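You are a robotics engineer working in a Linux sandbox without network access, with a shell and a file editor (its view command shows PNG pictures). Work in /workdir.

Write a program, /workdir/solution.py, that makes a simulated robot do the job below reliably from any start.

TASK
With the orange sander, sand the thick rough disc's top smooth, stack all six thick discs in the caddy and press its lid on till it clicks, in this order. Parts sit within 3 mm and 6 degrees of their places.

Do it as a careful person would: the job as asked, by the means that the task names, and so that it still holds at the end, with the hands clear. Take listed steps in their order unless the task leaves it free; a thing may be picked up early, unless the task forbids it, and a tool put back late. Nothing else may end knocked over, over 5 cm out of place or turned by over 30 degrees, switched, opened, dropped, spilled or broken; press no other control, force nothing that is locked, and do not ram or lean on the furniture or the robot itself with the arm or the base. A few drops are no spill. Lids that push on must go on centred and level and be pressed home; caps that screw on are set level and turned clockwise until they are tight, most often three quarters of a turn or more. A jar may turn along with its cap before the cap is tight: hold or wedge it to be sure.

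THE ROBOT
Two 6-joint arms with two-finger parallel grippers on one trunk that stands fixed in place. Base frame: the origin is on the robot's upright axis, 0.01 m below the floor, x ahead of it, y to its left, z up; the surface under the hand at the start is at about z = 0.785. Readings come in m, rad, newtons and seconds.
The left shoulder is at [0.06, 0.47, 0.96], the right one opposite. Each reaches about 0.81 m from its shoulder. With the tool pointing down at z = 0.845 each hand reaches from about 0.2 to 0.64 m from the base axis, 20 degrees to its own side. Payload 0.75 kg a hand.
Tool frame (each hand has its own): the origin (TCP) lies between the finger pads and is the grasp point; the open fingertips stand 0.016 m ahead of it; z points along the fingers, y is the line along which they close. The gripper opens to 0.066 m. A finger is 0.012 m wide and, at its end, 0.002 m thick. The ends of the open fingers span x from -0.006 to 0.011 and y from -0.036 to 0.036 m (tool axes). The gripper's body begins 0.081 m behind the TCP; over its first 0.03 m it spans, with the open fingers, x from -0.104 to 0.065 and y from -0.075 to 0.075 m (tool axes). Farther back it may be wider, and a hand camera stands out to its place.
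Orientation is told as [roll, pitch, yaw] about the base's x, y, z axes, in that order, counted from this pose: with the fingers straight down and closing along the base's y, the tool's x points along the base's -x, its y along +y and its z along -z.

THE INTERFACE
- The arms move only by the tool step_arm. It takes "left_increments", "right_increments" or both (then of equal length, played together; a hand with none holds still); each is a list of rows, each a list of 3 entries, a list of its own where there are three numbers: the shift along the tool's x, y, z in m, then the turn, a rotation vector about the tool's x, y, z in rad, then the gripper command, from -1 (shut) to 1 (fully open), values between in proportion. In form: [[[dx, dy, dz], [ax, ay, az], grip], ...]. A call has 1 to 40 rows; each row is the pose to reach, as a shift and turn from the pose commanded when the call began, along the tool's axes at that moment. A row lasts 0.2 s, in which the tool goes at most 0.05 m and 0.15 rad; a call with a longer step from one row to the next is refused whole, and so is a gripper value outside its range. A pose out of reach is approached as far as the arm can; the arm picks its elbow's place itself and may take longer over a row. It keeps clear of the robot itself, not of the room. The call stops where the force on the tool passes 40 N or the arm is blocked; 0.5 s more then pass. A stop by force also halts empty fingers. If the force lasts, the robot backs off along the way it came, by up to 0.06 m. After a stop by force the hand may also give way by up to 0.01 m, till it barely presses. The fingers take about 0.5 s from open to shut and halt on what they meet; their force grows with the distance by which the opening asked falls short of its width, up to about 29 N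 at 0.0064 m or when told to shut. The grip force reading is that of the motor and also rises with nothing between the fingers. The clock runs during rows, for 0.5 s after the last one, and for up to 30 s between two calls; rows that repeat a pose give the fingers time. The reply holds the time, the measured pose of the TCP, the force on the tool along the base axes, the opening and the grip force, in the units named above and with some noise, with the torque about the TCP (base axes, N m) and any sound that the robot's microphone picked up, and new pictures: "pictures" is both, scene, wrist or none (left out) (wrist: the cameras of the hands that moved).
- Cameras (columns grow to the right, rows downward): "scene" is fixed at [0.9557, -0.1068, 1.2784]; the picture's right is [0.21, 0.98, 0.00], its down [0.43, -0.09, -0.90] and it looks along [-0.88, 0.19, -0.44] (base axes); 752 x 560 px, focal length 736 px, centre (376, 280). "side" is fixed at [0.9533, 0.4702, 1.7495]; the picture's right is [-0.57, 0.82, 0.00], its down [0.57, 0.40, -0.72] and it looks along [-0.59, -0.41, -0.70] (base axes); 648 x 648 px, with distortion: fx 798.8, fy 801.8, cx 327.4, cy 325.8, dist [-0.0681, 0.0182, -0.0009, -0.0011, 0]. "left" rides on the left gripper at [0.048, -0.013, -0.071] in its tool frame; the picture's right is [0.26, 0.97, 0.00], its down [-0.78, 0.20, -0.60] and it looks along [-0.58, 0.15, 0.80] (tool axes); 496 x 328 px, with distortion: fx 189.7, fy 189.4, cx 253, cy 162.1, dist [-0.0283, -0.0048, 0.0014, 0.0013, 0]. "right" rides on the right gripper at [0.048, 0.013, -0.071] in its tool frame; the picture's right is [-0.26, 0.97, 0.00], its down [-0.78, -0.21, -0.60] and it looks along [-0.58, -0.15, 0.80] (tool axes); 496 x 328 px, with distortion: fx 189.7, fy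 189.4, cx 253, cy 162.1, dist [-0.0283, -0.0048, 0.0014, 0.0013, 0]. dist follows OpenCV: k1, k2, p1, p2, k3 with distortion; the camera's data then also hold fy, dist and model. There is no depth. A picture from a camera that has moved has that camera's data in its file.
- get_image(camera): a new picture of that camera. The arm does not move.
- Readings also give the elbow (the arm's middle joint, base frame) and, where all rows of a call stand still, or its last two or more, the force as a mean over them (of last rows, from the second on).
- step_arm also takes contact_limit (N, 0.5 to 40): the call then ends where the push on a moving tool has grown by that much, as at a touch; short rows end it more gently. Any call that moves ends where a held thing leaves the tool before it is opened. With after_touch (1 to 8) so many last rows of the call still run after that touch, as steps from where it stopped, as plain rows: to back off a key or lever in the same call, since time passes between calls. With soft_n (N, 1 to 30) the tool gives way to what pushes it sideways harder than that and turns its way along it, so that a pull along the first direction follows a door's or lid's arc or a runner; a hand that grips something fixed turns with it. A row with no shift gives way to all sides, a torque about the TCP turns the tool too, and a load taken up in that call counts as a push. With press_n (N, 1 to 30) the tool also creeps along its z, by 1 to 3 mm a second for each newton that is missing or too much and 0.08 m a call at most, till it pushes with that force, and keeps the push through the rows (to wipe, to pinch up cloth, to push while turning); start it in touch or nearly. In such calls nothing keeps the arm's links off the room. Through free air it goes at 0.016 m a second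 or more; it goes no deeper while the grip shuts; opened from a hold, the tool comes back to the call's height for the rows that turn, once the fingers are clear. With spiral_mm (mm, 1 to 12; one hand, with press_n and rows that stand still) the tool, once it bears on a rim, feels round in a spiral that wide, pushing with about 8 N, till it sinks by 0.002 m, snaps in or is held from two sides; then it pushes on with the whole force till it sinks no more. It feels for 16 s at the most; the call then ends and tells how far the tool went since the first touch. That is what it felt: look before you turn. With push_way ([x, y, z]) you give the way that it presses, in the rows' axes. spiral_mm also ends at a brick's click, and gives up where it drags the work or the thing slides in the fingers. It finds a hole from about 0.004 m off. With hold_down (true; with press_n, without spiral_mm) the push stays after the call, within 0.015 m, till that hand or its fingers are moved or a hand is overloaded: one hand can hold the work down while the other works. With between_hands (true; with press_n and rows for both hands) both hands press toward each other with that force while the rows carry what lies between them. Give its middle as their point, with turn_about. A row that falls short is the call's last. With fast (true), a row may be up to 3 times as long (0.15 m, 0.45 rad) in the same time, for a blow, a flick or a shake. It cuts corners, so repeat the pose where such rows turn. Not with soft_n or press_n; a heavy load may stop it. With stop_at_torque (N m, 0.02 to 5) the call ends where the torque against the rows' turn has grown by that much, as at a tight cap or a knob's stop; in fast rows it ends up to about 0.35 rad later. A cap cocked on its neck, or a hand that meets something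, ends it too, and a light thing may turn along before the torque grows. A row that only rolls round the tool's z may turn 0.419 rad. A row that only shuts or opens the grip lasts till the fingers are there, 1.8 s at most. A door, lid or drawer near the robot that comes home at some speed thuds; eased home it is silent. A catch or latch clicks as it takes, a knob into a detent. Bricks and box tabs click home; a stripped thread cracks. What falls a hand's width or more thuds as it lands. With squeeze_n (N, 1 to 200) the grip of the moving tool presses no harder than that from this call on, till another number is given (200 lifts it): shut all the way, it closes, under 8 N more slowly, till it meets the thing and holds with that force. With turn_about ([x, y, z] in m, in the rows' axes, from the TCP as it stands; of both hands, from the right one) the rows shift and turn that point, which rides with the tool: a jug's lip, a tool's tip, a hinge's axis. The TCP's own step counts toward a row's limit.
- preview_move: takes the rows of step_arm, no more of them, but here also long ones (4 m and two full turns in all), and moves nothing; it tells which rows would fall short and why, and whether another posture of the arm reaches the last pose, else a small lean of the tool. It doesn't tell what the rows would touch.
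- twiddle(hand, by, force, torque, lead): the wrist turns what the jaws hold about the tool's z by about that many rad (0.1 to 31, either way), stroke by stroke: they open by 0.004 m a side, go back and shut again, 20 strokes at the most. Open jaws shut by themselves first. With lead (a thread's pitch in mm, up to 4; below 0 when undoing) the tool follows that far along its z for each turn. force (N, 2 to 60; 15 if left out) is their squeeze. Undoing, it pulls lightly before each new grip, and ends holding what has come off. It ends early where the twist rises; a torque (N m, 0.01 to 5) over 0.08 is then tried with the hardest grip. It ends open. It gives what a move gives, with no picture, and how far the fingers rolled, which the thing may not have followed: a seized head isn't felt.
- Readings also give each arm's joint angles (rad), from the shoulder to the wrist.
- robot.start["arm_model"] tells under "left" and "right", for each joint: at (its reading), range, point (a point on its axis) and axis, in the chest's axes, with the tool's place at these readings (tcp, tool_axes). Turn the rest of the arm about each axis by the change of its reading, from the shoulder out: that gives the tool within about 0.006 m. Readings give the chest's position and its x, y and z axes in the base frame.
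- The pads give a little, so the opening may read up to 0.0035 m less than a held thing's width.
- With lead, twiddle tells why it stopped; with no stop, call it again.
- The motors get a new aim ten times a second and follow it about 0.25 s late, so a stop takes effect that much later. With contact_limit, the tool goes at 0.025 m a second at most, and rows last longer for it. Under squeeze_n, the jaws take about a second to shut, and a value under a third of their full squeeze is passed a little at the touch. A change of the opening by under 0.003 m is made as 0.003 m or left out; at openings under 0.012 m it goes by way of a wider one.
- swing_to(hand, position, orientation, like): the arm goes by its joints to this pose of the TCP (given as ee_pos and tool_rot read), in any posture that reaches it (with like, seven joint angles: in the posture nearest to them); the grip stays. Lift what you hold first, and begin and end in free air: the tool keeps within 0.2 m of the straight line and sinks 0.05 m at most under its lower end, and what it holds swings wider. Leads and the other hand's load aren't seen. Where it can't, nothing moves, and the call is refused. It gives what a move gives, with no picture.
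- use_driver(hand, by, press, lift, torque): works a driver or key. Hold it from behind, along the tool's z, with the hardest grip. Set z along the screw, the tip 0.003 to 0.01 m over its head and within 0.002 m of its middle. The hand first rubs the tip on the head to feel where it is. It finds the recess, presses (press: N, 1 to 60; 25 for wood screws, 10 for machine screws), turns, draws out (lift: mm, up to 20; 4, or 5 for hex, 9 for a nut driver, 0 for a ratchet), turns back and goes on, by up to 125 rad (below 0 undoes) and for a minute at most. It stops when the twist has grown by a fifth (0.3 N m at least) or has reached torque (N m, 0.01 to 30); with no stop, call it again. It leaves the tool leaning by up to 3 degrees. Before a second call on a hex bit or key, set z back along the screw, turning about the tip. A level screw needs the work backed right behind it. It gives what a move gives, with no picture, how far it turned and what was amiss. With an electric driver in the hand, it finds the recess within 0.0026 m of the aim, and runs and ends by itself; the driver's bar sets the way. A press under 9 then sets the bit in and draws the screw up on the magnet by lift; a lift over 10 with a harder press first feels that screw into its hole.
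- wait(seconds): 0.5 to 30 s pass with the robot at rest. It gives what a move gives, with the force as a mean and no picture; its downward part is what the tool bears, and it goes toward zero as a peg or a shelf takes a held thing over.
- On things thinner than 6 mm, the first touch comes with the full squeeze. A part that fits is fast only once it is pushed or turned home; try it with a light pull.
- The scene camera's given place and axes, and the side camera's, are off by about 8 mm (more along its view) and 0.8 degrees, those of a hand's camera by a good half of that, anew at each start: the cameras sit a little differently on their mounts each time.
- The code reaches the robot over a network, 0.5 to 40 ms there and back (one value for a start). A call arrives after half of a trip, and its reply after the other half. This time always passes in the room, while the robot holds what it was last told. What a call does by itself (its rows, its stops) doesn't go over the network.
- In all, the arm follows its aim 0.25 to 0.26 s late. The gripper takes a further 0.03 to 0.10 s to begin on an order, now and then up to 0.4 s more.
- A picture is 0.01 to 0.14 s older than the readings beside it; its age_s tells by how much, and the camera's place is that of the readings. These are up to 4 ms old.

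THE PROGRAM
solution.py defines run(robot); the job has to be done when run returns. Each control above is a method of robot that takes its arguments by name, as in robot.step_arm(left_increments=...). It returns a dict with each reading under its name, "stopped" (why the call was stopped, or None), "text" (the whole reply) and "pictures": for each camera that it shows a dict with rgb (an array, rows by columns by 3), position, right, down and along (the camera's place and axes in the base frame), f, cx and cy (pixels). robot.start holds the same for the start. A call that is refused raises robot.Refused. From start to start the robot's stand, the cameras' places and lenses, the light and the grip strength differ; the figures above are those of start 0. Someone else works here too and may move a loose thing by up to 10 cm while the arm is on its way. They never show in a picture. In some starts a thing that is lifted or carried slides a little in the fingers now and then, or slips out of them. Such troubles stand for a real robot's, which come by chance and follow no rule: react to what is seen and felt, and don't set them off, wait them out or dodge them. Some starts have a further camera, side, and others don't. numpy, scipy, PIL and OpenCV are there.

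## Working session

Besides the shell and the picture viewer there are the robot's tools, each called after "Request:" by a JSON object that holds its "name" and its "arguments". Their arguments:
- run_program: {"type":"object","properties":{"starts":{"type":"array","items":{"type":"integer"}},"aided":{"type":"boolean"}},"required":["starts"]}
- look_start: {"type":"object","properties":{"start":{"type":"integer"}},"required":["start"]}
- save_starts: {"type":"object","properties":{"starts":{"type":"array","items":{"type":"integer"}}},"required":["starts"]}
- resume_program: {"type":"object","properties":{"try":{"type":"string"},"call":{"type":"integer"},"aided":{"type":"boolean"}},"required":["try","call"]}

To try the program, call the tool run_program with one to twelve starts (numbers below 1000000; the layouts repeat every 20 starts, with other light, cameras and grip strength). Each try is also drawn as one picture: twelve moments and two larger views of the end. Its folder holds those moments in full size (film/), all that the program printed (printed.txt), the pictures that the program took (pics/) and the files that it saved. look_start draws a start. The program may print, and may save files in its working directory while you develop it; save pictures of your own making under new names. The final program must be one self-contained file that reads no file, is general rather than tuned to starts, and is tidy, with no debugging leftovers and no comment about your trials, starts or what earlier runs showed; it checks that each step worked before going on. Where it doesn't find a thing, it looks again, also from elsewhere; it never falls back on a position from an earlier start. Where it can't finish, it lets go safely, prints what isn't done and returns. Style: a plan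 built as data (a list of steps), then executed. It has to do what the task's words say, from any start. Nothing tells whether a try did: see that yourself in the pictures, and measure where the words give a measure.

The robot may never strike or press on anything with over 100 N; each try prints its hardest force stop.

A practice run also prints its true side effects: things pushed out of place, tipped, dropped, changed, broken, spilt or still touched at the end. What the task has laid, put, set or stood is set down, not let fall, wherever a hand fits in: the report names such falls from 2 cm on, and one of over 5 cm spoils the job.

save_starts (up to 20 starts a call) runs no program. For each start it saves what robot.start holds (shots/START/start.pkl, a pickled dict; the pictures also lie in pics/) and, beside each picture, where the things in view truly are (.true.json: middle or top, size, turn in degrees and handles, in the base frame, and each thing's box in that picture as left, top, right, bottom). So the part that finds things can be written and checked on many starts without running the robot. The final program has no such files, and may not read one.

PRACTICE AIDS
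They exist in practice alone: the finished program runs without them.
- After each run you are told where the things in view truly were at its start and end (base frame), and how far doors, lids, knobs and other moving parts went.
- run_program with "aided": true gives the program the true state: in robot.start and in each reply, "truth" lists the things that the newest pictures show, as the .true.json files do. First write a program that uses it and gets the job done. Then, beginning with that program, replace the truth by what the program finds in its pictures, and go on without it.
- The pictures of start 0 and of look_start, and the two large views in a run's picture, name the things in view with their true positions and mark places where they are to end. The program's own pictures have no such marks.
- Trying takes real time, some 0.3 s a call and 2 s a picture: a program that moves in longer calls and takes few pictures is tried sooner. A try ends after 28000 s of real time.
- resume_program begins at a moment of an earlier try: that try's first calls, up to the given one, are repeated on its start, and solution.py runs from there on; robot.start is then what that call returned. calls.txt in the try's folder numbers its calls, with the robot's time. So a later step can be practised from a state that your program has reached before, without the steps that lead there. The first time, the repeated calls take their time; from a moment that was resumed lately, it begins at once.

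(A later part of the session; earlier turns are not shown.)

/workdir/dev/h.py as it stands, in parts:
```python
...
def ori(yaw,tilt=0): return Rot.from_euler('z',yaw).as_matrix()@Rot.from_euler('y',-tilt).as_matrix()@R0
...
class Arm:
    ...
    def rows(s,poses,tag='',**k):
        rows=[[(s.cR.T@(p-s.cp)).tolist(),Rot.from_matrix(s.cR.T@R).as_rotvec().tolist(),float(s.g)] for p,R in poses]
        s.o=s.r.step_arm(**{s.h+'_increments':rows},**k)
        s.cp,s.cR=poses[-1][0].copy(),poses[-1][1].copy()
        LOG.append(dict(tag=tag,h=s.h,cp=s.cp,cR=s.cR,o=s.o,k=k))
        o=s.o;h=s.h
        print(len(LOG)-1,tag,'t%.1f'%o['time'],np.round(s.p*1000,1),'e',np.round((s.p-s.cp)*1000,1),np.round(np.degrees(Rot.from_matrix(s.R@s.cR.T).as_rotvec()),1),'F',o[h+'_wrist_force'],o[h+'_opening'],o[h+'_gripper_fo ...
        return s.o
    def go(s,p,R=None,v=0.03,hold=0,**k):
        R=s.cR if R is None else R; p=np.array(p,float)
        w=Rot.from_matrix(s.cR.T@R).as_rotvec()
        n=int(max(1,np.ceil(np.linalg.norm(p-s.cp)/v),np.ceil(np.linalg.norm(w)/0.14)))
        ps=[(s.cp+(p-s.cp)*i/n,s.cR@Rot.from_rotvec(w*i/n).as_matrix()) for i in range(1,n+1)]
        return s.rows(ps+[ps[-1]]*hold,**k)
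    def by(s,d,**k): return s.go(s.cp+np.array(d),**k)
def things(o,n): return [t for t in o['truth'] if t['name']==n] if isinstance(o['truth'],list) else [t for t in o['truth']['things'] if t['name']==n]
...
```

View /workdir/v/z.png

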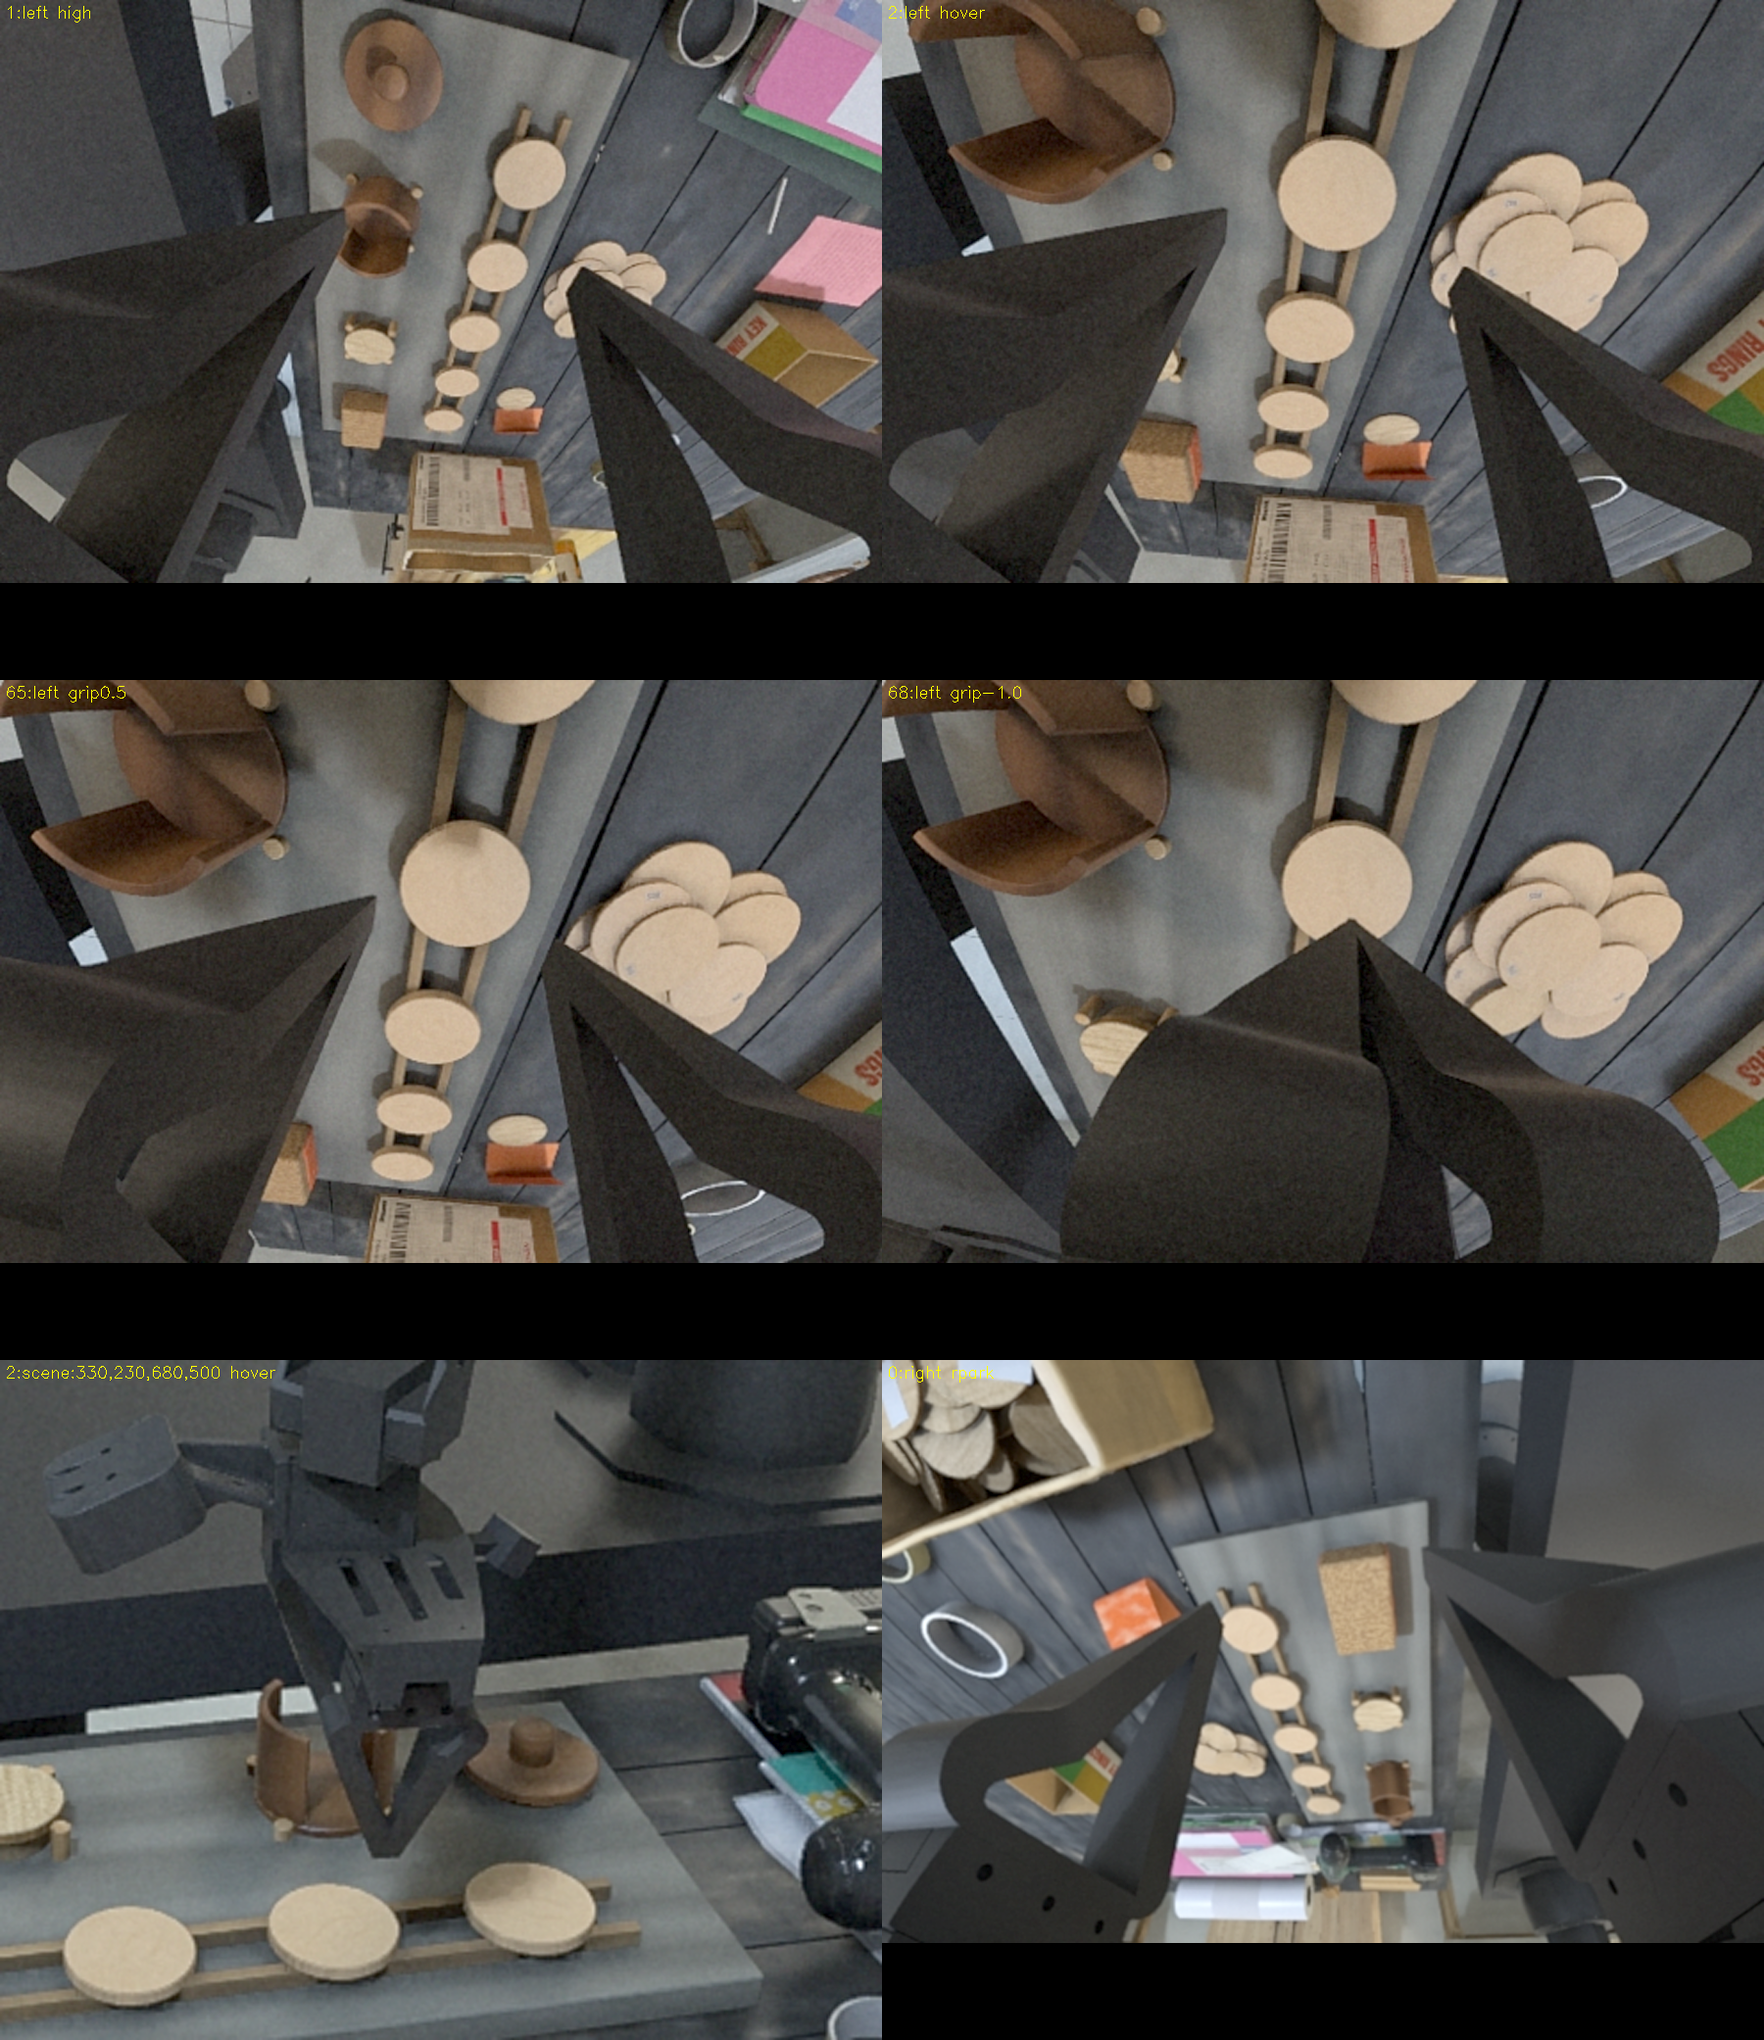

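```bash
cd /workdir; cat > dev/kin.py <<'E'
import numpy as np
from scipy.spatial.transform import Rotation as Rot
R0=np.diag([-1.,1,-1])
def rpy(r): return Rot.from_euler('xyz',r).as_matrix()@R0
class Kin:
    def __init__(s,start,h):
        m=start['arm_model'][h]; I=[0,1,3,4,5,6]; s.c=np.array(start['chest position'])
        s.at=np.array(m['at'])[I]; s.pt=np.array(m['point'])[I]+s.c; s.ax=np.array(m['axis'])[I]; s.ax/=np.linalg.norm(s.ax,axis=1)[:,None]
        s.tcp=np.array(m['tcp'])+s.c; s.R=Rot.from_matrix(np.array(m['tool_axes']).T).as_matrix()
    def fk(s,q):
        R=np.eye(3); t=np.zeros(3); A=[];P=[]
        for a,p,d in zip(s.ax,s.pt,q-s.at):
            A.append(R@a);P.append(R@p+t)
            r=Rot.from_rotvec(a*d).as_matrix(); t=t+R@(p-r@p); R=R@r
        x=R@s.tcp+t; A=np.array(A);P=np.array(P)
        return x,R@s.R,np.vstack([np.cross(A,x-P).T,A.T])
    def ik(s,p,R,q):
        q=q.copy()
        for _ in range(30):
            x,r,J=s.fk(q); e=np.r_[p-x,Rot.from_matrix(R@r.T).as_rotvec()]
            if np.abs(e).max()<1e-7: break
            q+=np.clip(np.linalg.solve(J.T@J+1e-8*np.eye(6),J.T@e),-.3,.3)
        return q
def Q(o,h): return np.array(o[h+'_joint angles'])[[0,1,3,4,5,6]]
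E
cat > /tmp/a.py <<'E'
import sys,pickle; sys.path.insert(0,'dev')
from kin import *
np.set_printoptions(suppress=True,linewidth=200,precision=1,floatmode='fixed')
D=pickle.load(open('runs/002_start0/log.pkl','rb')); K=Kin(D['start'],'left'); pq=None
for i,l in enumerate(D['log'][1:65]):
    o=l['o']; q=Q(o,'left'); qc=K.ik(l['cp'],l['cR'],q); qr=K.ik(np.array(o['left_ee_pos']),rpy(o['left_tool_rot']),q)
    if pq is not None: print(l['tag'],'cmd-q',(qc-qr)*1000,'dq',(qr-pq)*1000,'ik-q',(qr-q)*1000 if i%10==0 else '')
    pq=qr
E
python3 /tmp/a.py
```

```text
hover cmd-q [ 6.6  8.9 -0.9  2.2 -7.2  9.3] dq [  67.9  454.7 -377.5    0.3  -64.3   53.9] ik-q 
hold cmd-q [ 6.4  3.4  6.1  2.2 -8.7  9.1] dq [ 0.2  5.5 -7.0  0.0  1.5  0.2] ik-q 
ax0+1 cmd-q [ 3.4  6.3 -0.4  2.2 -5.1  6.1] dq [ 0.1  2.2 -2.6  0.0  0.3  0.1] ik-q 
ax0+1 cmd-q [ 0.7  9.3 -7.6  2.2 -1.0  3.4] dq [-0.0  2.1 -2.0 -0.0 -0.1 -0.0] ik-q 
ax0+1 cmd-q [-1.9  7.5 -6.0  2.2 -0.7  0.8] dq [ -0.2   7.1 -10.8   0.0   3.8  -0.2] ik-q 
ax0+1 cmd-q [-2.1  7.3 -3.7  2.2 -2.8  0.7] dq [ -2.6   5.4 -11.7   0.0   6.3  -2.7] ik-q 
ax0+1 cmd-q [-2.5  7.2 -4.9  2.2 -1.5  0.3] dq [-2.3  5.4 -8.3  0.0  2.9 -2.4] ik-q 
ax0-1 cmd-q [ 0.4  1.6  5.0  2.2 -5.9  3.2] dq [-0.1  0.3 -0.5  0.0  0.2 -0.1] ik-q 
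ax0-1 cmd-q [ 3.0 -2.2  8.5  2.2 -5.5  5.8] dq [ 0.1 -1.4  5.9 -0.0 -4.5  0.2] ik-q 
ax0-1 cmd-q [ 3.0 -9.2 15.0  4.5 -9.9  5.1] dq [ 2.8  1.7  2.8 -2.3  0.4  3.4] ik-q [ 0.3 -1.1 -0.1 -2.1  0.3  0.8]
ax0-1 cmd-q [  3.1 -12.8  10.4   2.4  -6.7   5.7] dq [ 2.7 -1.5 13.8  2.1 -7.3  2.2] ik-q 
ax0-1 cmd-q [  3.3 -19.6  10.6   3.3  -7.9   5.6] dq [ 2.6  1.7  8.9 -0.9 -2.8  2.9] ik-q 
ax0-1 cmd-q [  3.7 -25.4  14.6   3.3  -8.9   6.0] dq [ 2.4  0.8  4.9 -0.0 -2.8  2.4] ik-q 
ax0-1 cmd-q [  4.2 -28.5  14.4   2.6  -7.8   6.6] dq [ 2.4 -1.9  9.1  0.7 -5.0  2.2] ik-q 
ax0-1 cmd-q [  4.5 -34.1  16.5   3.3  -9.3   4.6] dq [ 2.6  0.6  6.7 -0.7 -2.3  4.8] ik-q 
ax0-1 cmd-q [  3.6 -35.1  12.2   2.5  -6.1   5.0] dq [ 3.7 -3.9 13.0  0.8 -7.0  2.5] ik-q 
ax0-1 cmd-q [  2.3 -34.4  11.5   2.4  -6.1   3.6] dq [ 4.2 -5.5  9.2  0.1 -3.7  4.2] ik-q 
ax0+1 cmd-q [ -0.5 -29.4   2.4   2.4  -1.9   0.9] dq [-0.1 -0.1  0.6 -0.0 -0.5 -0.1] ik-q 
ax0+1 cmd-q [ -2.6 -24.8  -4.5   2.4   0.3  -1.3] dq [-0.7  0.2 -1.8 -0.0  1.6 -0.7] ik-q 
ax0+1 cmd-q [ -3.4 -21.0  -3.0   3.9  -2.1  -3.5] dq [ -2.1   1.1 -10.2  -1.5   6.2  -0.7] ik-q [ 1.0 -0.5  1.0 -1.5 -0.3  1.7]
ax0+1 cmd-q [ -2.5 -15.6  -6.6   3.2  -0.4  -2.3] dq [-3.8 -0.4 -5.3  0.7  2.2 -4.1] ik-q 
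ax0+1 cmd-q [ -3.3 -10.4  -6.2   3.2  -0.3  -1.0] dq [-2.0 -0.1 -9.3 -0.0  3.7 -4.1] ik-q 
ax1+1 cmd-q [ -3.2 -16.1   5.3   3.3  -6.1  -0.9] dq [-2.8  0.5 -2.2 -0.0  1.8 -2.8] ik-q 
ax1+1 cmd-q [ -4.1 -21.1  13.8   4.0  -8.9  -2.1] dq [-1.8 -0.2  0.8 -0.8 -1.3 -1.6] ik-q 
ax1+1 cmd-q [ -3.5 -25.6  11.6   3.4  -5.7  -1.3] dq [-3.4 -0.6 11.3  0.6 -7.1 -3.5] ik-q 
ax1+1 cmd-q [ -3.7 -30.5   8.5   3.7  -4.8  -1.7] dq [-2.6 -0.2 12.1 -0.3 -4.8 -2.4] ik-q 
ax1+1 cmd-q [ -2.6 -33.0   8.5   3.9  -5.1  -0.7] dq [-3.8 -2.6  9.0 -0.2 -3.6 -3.7] ik-q 
ax1-1 cmd-q [  0.2 -27.4  -1.3   3.9  -0.9   2.0] dq [ 0.0 -0.5  0.9 -0.0 -0.4  0.0] ik-q 
ax1-1 cmd-q [  2.4 -22.8  -8.0   3.9   1.2   4.3] dq [ 0.6  0.5 -2.4  0.0  1.8  0.5] ik-q 
ax1-1 cmd-q [  2.7 -18.0  -9.8   2.2   2.4   5.2] dq [ 2.4  0.3 -7.3  1.7  2.8  1.8] ik-q [-1.3 -0.9  1.4  0.2 -2.1 -0.1]
ax1-1 cmd-q [  2.5 -11.8 -11.6   3.5   3.7   4.7] dq [ 2.9 -1.0 -7.4 -1.3  2.7  3.2] ik-q 
ax1-1 cmd-q [ 3.0 -7.4 -5.3  2.5  0.7  5.6] dq [  2.2   0.9 -15.6   1.0   7.0   1.8] ik-q 
ax1-1 cmd-q [ 4.7 -2.2 -6.5  2.4  1.0  7.3] dq [ 1.0  0.1 -8.2  0.1  3.9  0.9] ik-q 
ax1-1 cmd-q [ 4.3  2.8 -5.3  2.3 -2.4  7.0] dq [  3.1   0.4 -10.8   0.1   7.6   3.0] ik-q 
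ax1-1 cmd-q [ 4.0  7.2 -7.3  3.0 -1.3  4.5] dq [ 2.9  0.9 -7.6 -0.7  3.1  5.1] ik-q 
ax1-1 cmd-q [ 3.4  5.0 -1.0  2.2 -4.7  4.1] dq [  3.3   7.7 -16.1   0.8   7.7   3.1] ik-q 
ax1-1 cmd-q [ 3.5  3.7 -0.4  2.2 -4.0  4.2] dq [  2.5   6.8 -10.4   0.0   3.6   2.5] ik-q 
ax1+1 cmd-q [ 0.3 -1.3  8.4  3.7 -6.5  0.7] dq [ 0.5 -0.5  1.0 -1.5 -1.9  0.9] ik-q 
ax1+1 cmd-q [ -2.3  -7.0  17.7   3.7 -10.0  -2.0] dq [-0.0  0.3  0.5 -0.0 -0.8  0.0] ik-q 
ax1+1 cmd-q [ -3.0 -12.9  12.0   3.0  -8.9  -2.6] dq [-2.0  0.5 15.3  0.6 -5.3 -2.1] ik-q [ 0.3  0.1 -1.8 -0.6  1.6  0.5]
ax1+1 cmd-q [ -3.9 -17.5  12.1   2.4  -9.4  -3.3] dq [-1.8 -0.7  9.4  0.7 -3.7 -1.9] ik-q 
ax1+1 cmd-q [ -3.4 -21.8  14.1   3.2  -9.3  -2.1] dq [-3.2 -1.0  7.4 -0.8 -4.3 -4.0] ik-q 
ax2+1 cmd-q [ -2.9 -23.6   3.3   2.5  -1.6  -2.5] dq [-0.5 -0.3  7.6  0.7 -2.3  0.4] ik-q 
ax2+1 cmd-q [ -3.0 -26.8   1.8   2.6   0.3  -1.6] dq [ 0.0  1.2 -1.7 -0.1  3.4 -0.9] ik-q 
ax2+1 cmd-q [ -3.2 -28.9  -0.8   3.4   0.1  -2.0] dq [ 0.2  0.0 -0.7 -0.8  5.6  0.5] ik-q 
ax2+1 cmd-q [ -2.8 -31.1  -3.6   2.8   0.1  -0.6] dq [-0.3  0.2 -0.6  0.6  5.3 -1.4] ik-q 
ax2+1 cmd-q [ -2.4 -33.1  -5.7   3.6  -0.7  -0.4] dq [-0.5  0.1 -1.4 -0.8  6.3 -0.2] ik-q 
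ax2-1 cmd-q [ -2.3 -29.8  -3.6   3.5  -3.3  -0.3] dq [-0.0 -1.4  1.4  0.0 -2.8 -0.1] ik-q 
ax2-1 cmd-q [ -2.3 -27.7  -0.3   3.5  -8.7  -0.3] dq [0.0 0.0 0.0 0.0 0.0 0.0] ik-q 
ax2-1 cmd-q [ -2.2 -26.9   4.6   3.4  -7.4  -0.1] dq [-0.1  1.2 -1.6  0.1 -6.6 -0.2] ik-q [ 1.1 -0.7  1.1 -1.1 -1.6 -0.4]
ax2-1 cmd-q [ -0.9 -24.7   7.1   2.7  -7.1   1.5] dq [-1.3 -0.1  0.8  0.8 -5.6 -1.6] ik-q 
ax2-1 cmd-q [ -1.1 -22.9  11.5   3.3  -8.4   1.2] dq [ 0.2  0.3 -1.2 -0.6 -4.0  0.3] ik-q 
ax2-1 cmd-q [ -0.6 -20.3  14.4   2.5  -8.8   1.9] dq [-0.5 -0.4  0.3  0.8 -4.8 -0.7] ik-q 
ax2-1 cmd-q [ -0.2 -17.3  11.3   2.4  -6.0   2.4] dq [-0.4 -0.9  6.1  0.0 -8.0 -0.4] ik-q 
ax2-1 cmd-q [ -0.7 -15.7  13.5   3.1  -7.6   1.6] dq [ 0.5  0.7  0.9 -0.7 -3.7  0.7] ik-q 
ax2-1 cmd-q [ -0.8 -13.2  16.0   3.1  -9.8   1.6] dq [ 0.1 -0.3  0.4  0.1 -3.0  0.1] ik-q 
ax2-1 cmd-q [ -0.4 -11.6  20.4   2.3 -13.8   2.3] dq [-0.5  0.7 -1.5  0.8 -1.2 -0.7] ik-q 
ax2+1 cmd-q [ -0.9 -13.4  14.9   3.8  -5.0   1.3] dq [ 0.5 -0.5  2.6 -1.5 -3.6  1.0] ik-q 
ax2+1 cmd-q [ -1.2 -15.6  12.0   4.5  -1.9   0.7] dq [ 0.3 -0.0  0.0 -0.8  2.1  0.5] ik-q 
ax2+1 cmd-q [ -0.6 -18.9  10.0   3.2  -3.8   1.7] dq [-0.6  1.0 -1.1  1.4  7.2 -1.0] ik-q [-0.5 -0.2 -0.7 -0.8  1.7 -0.1]
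ax2+1 cmd-q [ -0.4 -20.2   6.5   2.5  -3.9   2.1] dq [-0.2 -0.8  0.5  0.6  5.3 -0.4] ik-q 
ax2+1 cmd-q [ -1.0 -23.0   4.1   3.4  -3.6   1.2] dq [ 0.6  0.6 -0.7 -0.8  5.0  0.9] ik-q 
end cmd-q [ -1.0 -22.5   3.2   3.4  -3.2   1.2] dq [ 0.0 -0.5  0.9 -0.0 -0.4  0.0] ik-q 
```

```bash
cd /workdir; cat > dev/e2.py <<'E'
def exp(robot):
    import builtins
    D=sorted([np.array(t['centre']) for t in things(robot.start,'thick sanded disc')],key=lambda p:-p[1])
    ey=D[0]-D[4]; yaw=np.arctan2(-ey[0],ey[1]); RB=Rot.from_euler('z',yaw).as_matrix(); O=np.mean(D,0)-[0,0,.011]
    B=lambda x,y,z:O+RB@np.array([x,y,z])/1000
    for h,sg in (('right',1),('left',-1)):
        robot.swing_to(hand=h,position=[0.33,-sg*0.3,1.03],orientation=[0,0,sg*np.pi/2])
    for h,sg in (('right',1),('left',-1)):
        A=Arm(robot,h); K=Kin(robot.start,h)
        A.cp=np.array([0.33,-sg*0.3,1.03]); A.cR=ori(sg*np.pi/2); home=A.cp.copy()
        Y=ori(sg*np.pi/2+yaw)
        A.by([0,0,0],tag='sync')
        for r in (0.33,0.42,0.5,0.57):
            p=np.array([0.06+r*0.62,-sg*(0.47-r*0.785),O[2]+0.14])
            A.go(p,Y,tag='cfg')
            q=K.ik(p,Y,Q(A.o,h))
            for a,b in ((0,-.04),(-.04,.03),(.03,.035),(.035,.04),(.04,.045),(.045,-.03),(-.03,-.035),(-.035,-.04),(-.04,-.045)):
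                n=max(1,int(round(abs(b-a)/0.015)))
                A.rows([K.fk(q+a+(b-a)*i/n)[:2] for i in range(1,n+1)],tag='j%.2f %+.3f'%(r,b-a))
        pts=[(-50,-100,60),(-100,-175,75),(-100,-35,60),(0,-160,50),(0,-80,50)] if h=='right' else [(-50,160,70),(-100,200,70),(-100,105,90),(-100,60,90),(0,160,50),(0,80,50)]
        A.go(B(-50,-sg*130,170),Y,tag='survey',pictures='both')
        for i,(x,y,z) in enumerate(pts):
            T=ori(sg*np.pi/2+yaw,0.25 if x==0 else 0.05)
            A.go(B(x,y,120),T,tag='over')
            A.go(B(x,y,z+16),T,tag='pt',hold=1,pictures='wrist')
            if i==0:
                for g in (0.5,0,-0.5,1):
                    A.g=g; A.by([0,0,0],hold=2,tag='grip',pictures='wrist')
            A.go(B(x,y,125),T,tag='up')
        A.go(home,Y,tag='home')
E
cat dev/kin.py dev/h.py dev/e2.py > solution.py; sed -i 's/^        print(len(LOG).*$//' solution.py
```

```text
(no output)
```

Request:
{"name": "run_program", "arguments": {"starts": [0,1,6,9], "aided": true}}

```text
start 0: the program ran to its end; ended at 142 s after 129 calls; force stops 0; side effects: none; picture: runs/003_start0/film.png
truly, at the start (base frame, m): orange sander middle [0.307, -0.151, 0.818], turned -92.0 degrees; thick rough disc middle [0.312, -0.011, 0.818], turned -92.0 degrees; thick sanded disc middle [0.418, 0.181, 0.814], turned -92.0 degrees; thick sanded disc middle [0.415, 0.101, 0.814], turned -55.0 degrees; thick sanded disc middle [0.413, 0.021, 0.814], turned -18.0 degrees; thick sanded disc middle [0.41, -0.059, 0.814], turned 19.0 degrees; thick sanded disc middle [0.408, -0.139, 0.814], turned 56.0 degrees; caddy lid middle [0.319, 0.224, 0.816], turned -92.0 degrees; sanding board middle [0.355, 0.023, 0.802], turned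 -92.0 degrees; disc caddy middle [0.316, 0.129, 0.827], turned -92.0 degrees; wooden blank middle [0.501, -0.12, 0.786], turned -72.0 degrees; cordless drill middle [0.372, 0.372, 0.824], turned -92.0 degrees; drill direction switch middle [0.414, 0.378, 0.825], slid to 0.003 (shut -0.003, open 0.003); sanded wooden disc middle [0.505, 0.055, 0.79], turned -92.0 degrees; sanded wooden disc middle [0.524, 0.032, 0.791], turned -92.0 degrees; folded sandpaper middle [0.518, -0.169, 0.795], its own corners [[0.482, -0.149, 0.785], [0.484, -0.157, 0.816], [0.547, -0.145, 0.816], [0.545, -0.137, 0.785]], 53% lying open
truly, at the end (base frame, m): orange sander middle [0.307, -0.151, 0.818], turned -92.0 degrees; thick rough disc middle [0.312, -0.011, 0.818], turned -92.0 degrees; thick sanded disc middle [0.418, 0.181, 0.814], turned -92.0 degrees; thick sanded disc middle [0.415, 0.101, 0.814], turned -55.0 degrees; thick sanded disc middle [0.413, 0.021, 0.814], turned -18.0 degrees; thick sanded disc middle [0.41, -0.059, 0.814], turned 19.0 degrees; thick sanded disc middle [0.408, -0.139, 0.814], turned 56.0 degrees; caddy lid middle [0.319, 0.224, 0.816], turned -92.0 degrees; white tape strip middle [0.447, -0.341, 0.866], turned -24.0 degrees; wooden key fob middle [0.414, -0.363, 0.85], turned -75.0 degrees; narrow-taped wooden blank middle [0.45, -0.348, 0.862], turned -89.0 degrees; wooden blank middle [0.448, -0.31, 0.839], turned 7.0 degrees; wooden blank middle [0.456, -0.36, 0.856], turned -51.0 degrees; wooden blank middle [0.436, -0.31, 0.83], turned 94.0 degrees; cordless drill middle [0.372, 0.372, 0.824], turned -92.0 degrees; wooden blank middle [0.465, -0.354, 0.857], turned -19.0 degrees
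truly, parts that move: drill direction switch slides from -3 (shut) to 3 (open) mm: 3 at the start, 3 to 3 on the way, 3 at the end; drill trigger slides from 0 (shut) to 8 (open) mm: -0 at the start, -0 to -0 on the way, -0 at the end; drill speed slider slides from 0 (shut) to 10 (open) mm: 0 at the start, 0 to 0 on the way, 0 at the end; drill torque collar turns from 0 (shut) to 288 (open) degrees: 288 at the start, 288 to 288 on the way, 288 at the end

start 1: the program ran to its end; ended at 142 s after 129 calls; force stops 0; side effects: none; picture: runs/003_start1/film.png
truly, at the start (base frame, m): orange sander middle [0.34, -0.213, 0.799], turned -91.0 degrees; thick rough disc middle [0.344, -0.073, 0.798], turned -91.0 degrees; thick sanded disc middle [0.449, 0.119, 0.794], turned -91.0 degrees; thick sanded disc middle [0.447, 0.039, 0.794], turned -54.0 degrees; thick sanded disc middle [0.445, -0.041, 0.794], turned -17.0 degrees; thick sanded disc middle [0.443, -0.121, 0.794], turned 20.0 degrees; thick sanded disc middle [0.441, -0.201, 0.794], turned 57.0 degrees; caddy lid middle [0.35, 0.162, 0.797], turned -91.0 degrees; disc caddy middle [0.347, 0.067, 0.807], turned -91.0 degrees; sanding board middle [0.387, -0.039, 0.782], turned -91.0 degrees; wooden blank middle [0.534, -0.181, 0.767], turned -71.0 degrees; drill battery middle [0.308, 0.343, 0.801], turned -91.0 degrees; cordless drill middle [0.401, 0.311, 0.804], turned -91.0 degrees; wooden blank middle [0.482, -0.371, 0.82], turned 8.0 degrees; folded sandpaper middle [0.552, -0.229, 0.775], its own corners [[0.515, -0.21, 0.765], [0.517, -0.218, 0.796], [0.58, -0.206, 0.796], [0.578, -0.198, 0.765]], 53% lying open; sanded wooden disc middle [0.536, -0.006, 0.77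], turned -91.0 degrees
truly, at the end (base frame, m): orange sander middle [0.34, -0.213, 0.799], turned -91.0 degrees; thick rough disc middle [0.344, -0.073, 0.798], turned -91.0 degrees; thick sanded disc middle [0.449, 0.119, 0.794], turned -91.0 degrees; thick sanded disc middle [0.447, 0.039, 0.794], turned -54.0 degrees; thick sanded disc middle [0.445, -0.041, 0.794], turned -17.0 degrees; thick sanded disc middle [0.443, -0.121, 0.794], turned 20.0 degrees; thick sanded disc middle [0.441, -0.201, 0.794], turned 57.0 degrees; caddy lid middle [0.329, 0.139, 0.797], turned -92.0 degrees; drill battery middle [0.308, 0.343, 0.801], turned -91.0 degrees; cordless drill middle [0.401, 0.311, 0.804], turned -91.0 degrees; drill direction switch middle [0.444, 0.316, 0.805], slid to 0.003 (shut -0.003, open 0.003); drill trigger middle [0.431, 0.338, 0.802], slid to -0.0 (shut 0.0, open 0.008); white tape strip middle [0.481, -0.402, 0.846], turned -23.0 degrees; wooden key fob middle [0.449, -0.425, 0.83], turned -74.0 degrees; narrow-taped wooden blank middle [0.485, -0.41, 0.842], turned -89.0 degrees; black cash book cover middle [0.378, 0.368, 0.773], turned to -0.0 degrees (shut 0.0, open 175.0)
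truly, parts that move: drill direction switch slides from -3 (shut) to 3 (open) mm: 3 at the start, 3 to 3 on the way, 3 at the end; drill trigger slides from 0 (shut) to 8 (open) mm: -0 at the start, -0 to -0 on the way, -0 at the end; black cash book cover turns from 0 (shut) to 175 (open) degrees: -0 at the start, -0 to -0 on the way, -0 at the end; drill torque collar turns from 0 (shut) to 288 (open) degrees: 288 at the start, 288 to 288 on the way, 288 at the end; drill speed slider slides from 0 (shut) to 10 (open) mm: 0 at the start, 0 to 0 on the way, 0 at the end

start 6: the program ran to its end; ended at 137 s after 129 calls; force stops 0; side effects: none; picture: runs/003_start6/film.png
truly, at the start (base frame, m): orange sander middle [0.301, -0.187, 0.803], turned -91.0 degrees; thick rough disc middle [0.303, -0.047, 0.803], turned -91.0 degrees; thick sanded disc middle [0.405, 0.146, 0.799], turned -91.0 degrees; thick sanded disc middle [0.404, 0.067, 0.799], turned -54.0 degrees; thick sanded disc middle [0.403, -0.013, 0.799], turned -17.0 degrees; thick sanded disc middle [0.402, -0.093, 0.799], turned 20.0 degrees; thick sanded disc middle [0.401, -0.173, 0.799], turned 57.0 degrees; caddy lid middle [0.305, 0.188, 0.801], turned -91.0 degrees; disc caddy middle [0.304, 0.093, 0.812], turned -91.0 degrees; sanding board middle [0.345, -0.013, 0.786], turned -91.0 degrees; cordless drill middle [0.354, 0.337, 0.809], turned -91.0 degrees; drill direction switch middle [0.397, 0.344, 0.81], slid to 0.003 (shut -0.003, open 0.003); sanded wooden disc middle [0.495, 0.053, 0.778], turned -91.0 degrees; sanded wooden disc middle [0.503, 0.072, 0.774], turned -91.0 degrees; small tape roll middle [0.489, 0.255, 0.779], turned -91.0 degrees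; drill trigger middle [0.384, 0.365, 0.807], slid to -0.0 (shut 0.0, open 0.008)
truly, at the end (base frame, m): orange sander middle [0.301, -0.187, 0.803], turned -91.0 degrees; thick rough disc middle [0.303, -0.047, 0.803], turned -91.0 degrees; thick sanded disc middle [0.405, 0.146, 0.799], turned -91.0 degrees; thick sanded disc middle [0.404, 0.067, 0.799], turned -54.0 degrees; thick sanded disc middle [0.403, -0.013, 0.799], turned -17.0 degrees; thick sanded disc middle [0.402, -0.093, 0.799], turned 20.0 degrees; thick sanded disc middle [0.401, -0.173, 0.799], turned 57.0 degrees; caddy lid middle [0.305, 0.188, 0.801], turned -91.0 degrees; white tape strip middle [0.445, -0.374, 0.851], turned -23.0 degrees; cordless drill middle [0.354, 0.337, 0.809], turned -91.0 degrees; drill direction switch middle [0.397, 0.344, 0.81], slid to 0.003 (shut -0.003, open 0.003); narrow-taped wooden blank middle [0.449, -0.382, 0.847], turned -88.0 degrees; wooden key fob middle [0.413, -0.397, 0.834], turned -74.0 degrees; drill trigger middle [0.384, 0.365, 0.807], slid to -0.0 (shut 0.0, open 0.008); wooden blank middle [0.446, -0.344, 0.824], turned 9.0 degrees; wooden blank middle [0.434, -0.344, 0.815], turned 96.0 degrees
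truly, parts that move: drill direction switch slides from -3 (shut) to 3 (open) mm: 3 at the start, 3 to 3 on the way, 3 at the end; drill trigger slides from 0 (shut) to 8 (open) mm: -0 at the start, -0 to -0 on the way, -0 at the end; drill speed slider slides from 0 (shut) to 10 (open) mm: 0 at the start, 0 to 0 on the way, 0 at the end; drill torque collar turns from 0 (shut) to 288 (open) degrees: 288 at the start, 288 to 288 on the way, 288 at the end

start 9: the program ran to its end; ended at 139 s after 129 calls; force stops 0; side effects: none; picture: runs/003_start9/film.png
truly, at the start (base frame, m): orange sander middle [0.299, -0.175, 0.806], turned -89.0 degrees; thick rough disc middle [0.297, -0.035, 0.805], turned -89.0 degrees; thick sanded disc middle [0.394, 0.161, 0.801], turned -89.0 degrees; thick sanded disc middle [0.395, 0.081, 0.801], turned -52.0 degrees; thick sanded disc middle [0.396, 0.001, 0.801], turned -15.0 degrees; thick sanded disc middle [0.398, -0.079, 0.801], turned 22.0 degrees; thick sanded disc middle [0.399, -0.159, 0.801], turned 59.0 degrees; caddy lid middle [0.293, 0.2, 0.804], turned -89.0 degrees; disc caddy middle [0.295, 0.105, 0.814], turned -89.0 degrees; cordless drill middle [0.339, 0.351, 0.812], turned -89.0 degrees; drill direction switch middle [0.381, 0.358, 0.813], slid to 0.003 (shut -0.003, open 0.003); sanding board middle [0.338, 0.001, 0.789], turned -89.0 degrees; drill speed slider middle [0.442, 0.356, 0.81], slid to 0.0 (shut 0.0, open 0.01); drill trigger middle [0.368, 0.38, 0.809], slid to -0.0 (shut 0.0, open 0.008); small tape roll middle [0.475, 0.272, 0.781], turned -89.0 degrees; drill torque collar middle [0.417, 0.398, 0.81], turned to 288.0 degrees (shut 0.0, open 288.0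)
truly, at the end (base frame, m): orange sander middle [0.299, -0.175, 0.806], turned -89.0 degrees; thick rough disc middle [0.297, -0.035, 0.805], turned -89.0 degrees; thick sanded disc middle [0.394, 0.161, 0.801], turned -89.0 degrees; thick sanded disc middle [0.395, 0.081, 0.801], turned -52.0 degrees; thick sanded disc middle [0.396, 0.001, 0.801], turned -15.0 degrees; thick sanded disc middle [0.398, -0.079, 0.801], turned 22.0 degrees; thick sanded disc middle [0.399, -0.159, 0.801], turned 59.0 degrees; caddy lid middle [0.293, 0.2, 0.804], turned -89.0 degrees; white tape strip middle [0.448, -0.358, 0.853], turned -21.0 degrees; wooden key fob middle [0.417, -0.382, 0.837], turned -72.0 degrees; narrow-taped wooden blank middle [0.452, -0.365, 0.85], turned -87.0 degrees; cordless drill middle [0.339, 0.351, 0.812], turned -89.0 degrees; drill direction switch middle [0.381, 0.358, 0.813], slid to 0.003 (shut -0.003, open 0.003); wooden blank middle [0.448, -0.327, 0.827], turned 10.0 degrees; wooden blank middle [0.436, -0.328, 0.818], turned 97.0 degrees; wooden blank middle [0.458, -0.377, 0.844], turned -49.0 degrees
truly, parts that move: drill direction switch slides from -3 (shut) to 3 (open) mm: 3 at the start, 3 to 3 on the way, 3 at the end; drill speed slider slides from 0 (shut) to 10 (open) mm: 0 at the start, 0 to 0 on the way, 0 at the end; drill trigger slides from 0 (shut) to 8 (open) mm: -0 at the start, -0 to -0 on the way, -0 at the end; drill torque collar turns from 0 (shut) to 288 (open) degrees: 288 at the start, 288 to 288 on the way, 288 at the end
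```

```bash
cd /workdir; cat > /tmp/a.py <<'E'
import sys,pickle,glob; sys.path.insert(0,'dev')
from kin import *
np.set_printoptions(suppress=True,linewidth=200,precision=1,floatmode='fixed')
for f in sorted(glob.glob('runs/00[3-6]*/log.pkl')):
  D=pickle.load(open(f,'rb')); print(f)
  for h in ('right','left'):
    K=Kin(D['start'],h); E=[];T=[];tg=[];qq=[]
    for l in D['log']:
        if l['h']!=h: continue
        o=l['o']; q=Q(o,h); qc=K.ik(l['cp'],l['cR'],q); qr=K.ik(np.array(o[h+'_ee_pos']),rpy(o[h+'_tool_rot']),q)
        if l['tag'][0]=='j':
            E.append((qc-qr)*1000); T.append(K.fk(qr)[2].T@np.r_[o[h+'_wrist_force'],o[h+'_moment']]); tg.append(l['tag'])
    E=np.array(E);T=np.array(T)
    print(h,'kp',np.array([np.polyfit(E[:,j]/1000,-T[:,j],1)[0] for j in range(6)]))
    for k in range(4):
        e=E[k*9:k*9+9]
        print('  ',tg[k*9][:5],'+',e[1],'-',e[5],'small q2',e[2:5,1],e[6:9,1],'q3',e[2:5,2],e[6:9,2])
E
python3 /tmp/a.py
```

```text
runs/003_start0/log.pkl
right kp [12.7 23.0 17.9 12.6 19.2  3.3]
   j0.33 + [6.0 5.1 2.6 2.6 2.8 6.8] - [ -2.0 -33.2 -12.8  -1.7  -5.8  -5.1] small q2 [ 0.7 -2.1  2.9] [-33.0 -33.2 -31.9] q3 [3.8 5.7 0.5] [-11.2 -13.6 -12.2]
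   j0.42 + [ 3.8 -1.1  2.5  4.0  5.3  8.8] - [  0.2 -35.0 -17.5  -6.1  -6.6   3.0] small q2 [-1.6 -4.0 -1.8] [-32.7 -34.3 -34.8] q3 [-1.7  4.5  2.4] [-16.4 -20.3 -14.9]
   j0.50 + [ 1.6 -6.4  5.9  2.8  1.1  2.5] - [ -2.4 -43.8 -18.1  -4.5  -3.4  -7.2] small q2 [-8.2 -2.6 -6.8] [-49.0 -47.3 -43.1] q3 [10.3 -2.0  1.7] [ -5.8 -10.4 -14.1]
   j0.57 + [ -0.1  -3.3 -11.6   3.6   9.7   0.5] - [ -3.4 -60.3  10.8  -0.5 -17.8  -1.3] small q2 [-10.9 -10.5 -12.9] [-38.4 -51.1 -36.6] q3 [-3.1 -1.1 11.2] [-21.3  -1.2 -25.8]
left kp [ 1.2 23.9 39.7 16.0  2.3  2.5]
   j0.33 + [3.5 1.2 3.5 2.8 3.5 0.8] - [ -1.3 -31.3 -14.4  -6.8  -3.6  -1.0] small q2 [1.3 1.6 0.5] [-33.6 -33.4 -33.2] q3 [1.7 1.8 3.1] [-10.0 -13.3 -11.8]
   j0.42 + [ 3.7 -2.8  1.8 -0.3 -0.2  1.3] - [ -2.2 -43.8  -6.3  -3.7 -10.8  -4.5] small q2 [-1.7 -4.6 -1.8] [-40.6 -39.4 -40.5] q3 [ 2.3  4.4 -0.5] [-10.8 -14.4 -12.1]
   j0.50 + [ 3.1 -8.7  3.6  3.3  7.7  3.7] - [ -3.4 -43.4 -19.7   0.1  -3.1  -4.4] small q2 [-13.0  -6.9  -3.6] [-45.0 -47.6 -46.5] q3 [ 8.3 -2.0 -1.8] [-17.3 -10.0 -14.0]
   j0.57 + [  5.4   1.7 -20.9   0.8  14.2   3.4] - [ -3.3 -41.1 -33.5  -0.7   7.6  -2.5] small q2 [-0.9  0.9 -4.4] [-46.2 -40.4 -42.9] q3 [-15.2 -30.9 -18.7] [-12.8 -23.5 -29.0]
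runs/003_start1/log.pkl
right kp [ -0.1  16.6  42.7   3.3 -21.4   1.7]
   j0.33 + [ 6.9 -2.0  4.1  4.8  1.4  5.0] - [ -1.0 -33.9  -8.7  -6.3  -9.8   1.1] small q2 [3.1 5.7 6.9] [-32.6 -33.1 -34.8] q3 [-1.0 -5.7 -4.3] [ -9.5 -13.1 -12.6]
   j0.42 + [6.6 0.3 1.6 2.3 6.4 5.5] - [ -4.7 -43.7 -12.4  -1.0  -3.5  -4.5] small q2 [-3.7 -4.1 -1.6] [-42.6 -41.1 -43.3] q3 [ 5.1  7.2 -1.3] [-14.0 -13.4 -11.2]
   j0.50 + [ 5.1 -7.4  5.6  0.8  2.6  9.8] - [ -3.1 -51.3 -11.0  -3.4  -7.2  -6.7] small q2 [-6.6 -7.2 -4.0] [-48.3 -47.7 -48.2] q3 [ 0.4  2.7 -2.6] [-14.2 -15.3 -12.6]
   j0.57 + [  4.6 -11.7  17.4   0.8  -7.5   2.8] - [ -2.1 -63.9  13.0  -2.3 -14.4   1.8] small q2 [-7.7 -8.8 -6.9] [-60.2 -56.0 -56.6] q3 [1.6 4.6 1.7] [5.5 0.7 1.3]
left kp [22.4 23.0 14.5 10.8 23.3  2.3]
   j0.33 + [ 2.5 -0.0  2.8  1.9  3.4  3.1] - [ -2.4 -34.5 -10.6  -5.2  -6.5  -0.9] small q2 [0.7 2.4 1.5] [-34.6 -35.6 -33.4] q3 [ 0.9 -0.0  2.0] [-12.3 -12.4 -11.6]
   j0.42 + [ 5.1 -0.8 -0.4  5.0  2.2  2.8] - [ -4.3 -38.2 -19.3  -4.3  -2.1  -1.9] small q2 [ 0.1 -4.2 -0.8] [-39.0 -39.5 -37.7] q3 [-1.8  1.1 -0.0] [-15.0 -13.6 -17.0]
   j0.50 + [ 2.0 -8.0  5.5  1.8  2.5  2.5] - [ -3.8 -48.5 -11.7  -3.0  -6.8  -8.6] small q2 [ -4.5  -5.5 -11.4] [-47.6 -46.3 -50.2] q3 [-3.4 -1.2  3.2] [-11.0  -9.6  -7.4]
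   j0.57 + [ 0.5 -6.4  3.0  7.1  4.3  0.5] - [ -3.0 -47.3 -13.2   0.2  -3.1  -3.1] small q2 [-13.7 -12.0  -5.9] [-45.5 -46.9 -42.1] q3 [ 5.0  9.4 -2.4] [-19.2 -17.3 -22.8]
runs/003_start6/log.pkl
right kp [10.1 26.7  9.3  1.6 20.2  0.7]
   j0.33 + [ 3.2  4.5 -4.3  5.8  8.1  0.3] - [ -4.2 -31.3 -16.3  -1.8  -3.7  -6.3] small q2 [1.1 2.1 1.8] [-31.4 -33.2 -30.0] q3 [-1.6 -2.3  0.8] [-13.1 -12.2 -13.6]
   j0.42 + [ 1.9 -1.4 -3.3  4.4 11.2  1.3] - [ -5.1 -44.9  -7.6   1.5  -7.1  -6.7] small q2 [-7.7 -6.8 -6.8] [-45.6 -45.8 -41.1] q3 [0.4 5.0 3.0] [-4.8 -4.1 -8.9]
   j0.50 + [ 6.3 -8.3  7.1  4.2  3.5  6.5] - [ -3.9 -50.5 -11.1   0.9  -3.7  -4.7] small q2 [ -9.0 -10.8  -8.6] [-47.4 -45.4 -49.1] q3 [5.5 3.3 5.2] [-15.3 -15.9 -10.0]
   j0.57 + [  4.6 -11.0   0.2   1.1   1.5   5.9] - [ -3.9 -40.2 -43.1   0.0  15.1  -1.5] small q2 [-11.4 -18.1 -13.0] [-45.5 -49.0 -48.3] q3 [  0.4   5.0 -14.8] [-30.3 -19.9 -22.4]
left kp [  6.7  15.6  28.9   9.8 -26.7   2.9]
   j0.33 + [ 6.1 -1.6  4.5  2.9  6.8  9.4] - [ -2.8 -34.3 -13.9  -1.2  -7.4  -0.2] small q2 [-2.0 -1.2  0.3] [-29.7 -32.7 -37.4] q3 [2.3 2.4 1.6] [-15.4  -9.1  -8.9]
   j0.42 + [ 3.3 -0.3  0.1  4.2  7.8  3.7] - [ -1.1 -39.2 -16.0  -5.6  -4.5  -2.4] small q2 [-4.3 -2.6 -2.6] [-42.1 -36.4 -39.0] q3 [2.3 1.6 2.5] [-11.9 -16.6 -16.7]
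   j0.50 + [ 3.3 -1.2 -2.3  1.5  9.5  2.3] - [ -3.3 -47.0 -15.6  -4.1  -3.1  -7.1] small q2 [-4.1 -1.3  1.2] [-44.8 -48.5 -48.4] q3 [ -3.5  -7.0 -10.0] [-20.6 -17.7 -16.3]
   j0.57 + [  4.8   8.6 -31.8   0.1  19.4   4.7] - [  0.4 -51.3 -18.8  -1.8   4.2  -2.1] small q2 [ 4.5  6.6 -1.2] [-53.7 -47.0 -51.0] q3 [-27.3 -35.8 -21.6] [-19.7 -28.0 -14.4]
runs/003_start9/log.pkl
right kp [ 16.3  15.7  17.7  15.8 -18.0   1.9]
   j0.33 + [ 7.1  2.2 -0.0 -1.3  9.5 10.2] - [ -6.2 -35.7  -9.8   0.5  -8.9  -7.2] small q2 [ 1.0 -0.6 -1.4] [-34.8 -33.1 -35.5] q3 [-2.0  1.9  1.6] [ -9.7 -13.4  -8.8]
   j0.42 + [ 8.6 -2.6  0.7  1.9  6.8 12.5] - [ -3.6 -40.5 -13.4  -3.5  -5.1  -0.5] small q2 [-3.0 -2.2 -0.9] [-40.7 -40.7 -43.6] q3 [2.4 1.9 0.3] [-13.4 -11.7  -9.6]
   j0.50 + [ 2.0 -3.7  1.3  3.2  6.7  3.3] - [  0.1 -47.1 -18.6  -7.1   0.3  -3.1] small q2 [-5.6 -7.4 -6.5] [-48.2 -49.8 -53.4] q3 [4.3 4.2 3.3] [-15.8 -12.1  -4.4]
   j0.57 + [ 5.3 -6.2 -2.6  3.7  5.9  8.7] - [ -2.4 -73.4  26.2  -4.7 -18.3  -0.3] small q2 [-3.1 -4.3 -1.0] [-65.6 -58.8 -54.3] q3 [-24.0 -14.7 -18.1] [16.7 17.8 -5.0]
left kp [ 11.6  18.5  37.8  12.0 -13.8   2.0]
   j0.33 + [ 3.2  2.1 -1.9  3.7  9.1  3.2] - [ -2.9 -33.9 -11.5  -6.8  -6.8  -1.5] small q2 [ 0.1 -2.6 -1.7] [-33.6 -33.4 -34.6] q3 [-2.8 -0.8 -0.0] [ -7.8 -12.7  -7.4]
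   j0.42 + [ 4.0 -1.9  2.6  2.6  4.7  1.8] - [  0.7 -43.8  -8.6  -2.5  -6.0   4.7] small q2 [-3.2 -5.5 -3.8] [-42.3 -41.5 -39.7] q3 [ 0.2  4.2 -0.1] [-10.3 -10.3 -10.7]
   j0.50 + [ 0.2 -0.7 -5.8  4.9  6.7 -3.8] - [ -2.5 -45.8 -10.6  -3.8  -6.4  -5.9] small q2 [-1.9 -2.1 -9.1] [-48.8 -49.7 -49.6] q3 [-3.9 -5.3 -3.0] [-6.0 -4.5 -6.7]
   j0.57 + [  5.5 -12.9   8.5   0.5   1.0   7.7] - [ -1.5 -65.9   7.3  -3.3 -14.9   2.8] small q2 [-15.8 -11.5  -9.8] [-61.1 -62.6 -68.0] q3 [6.3 4.7 4.3] [ 9.8  3.0 19.9]
```

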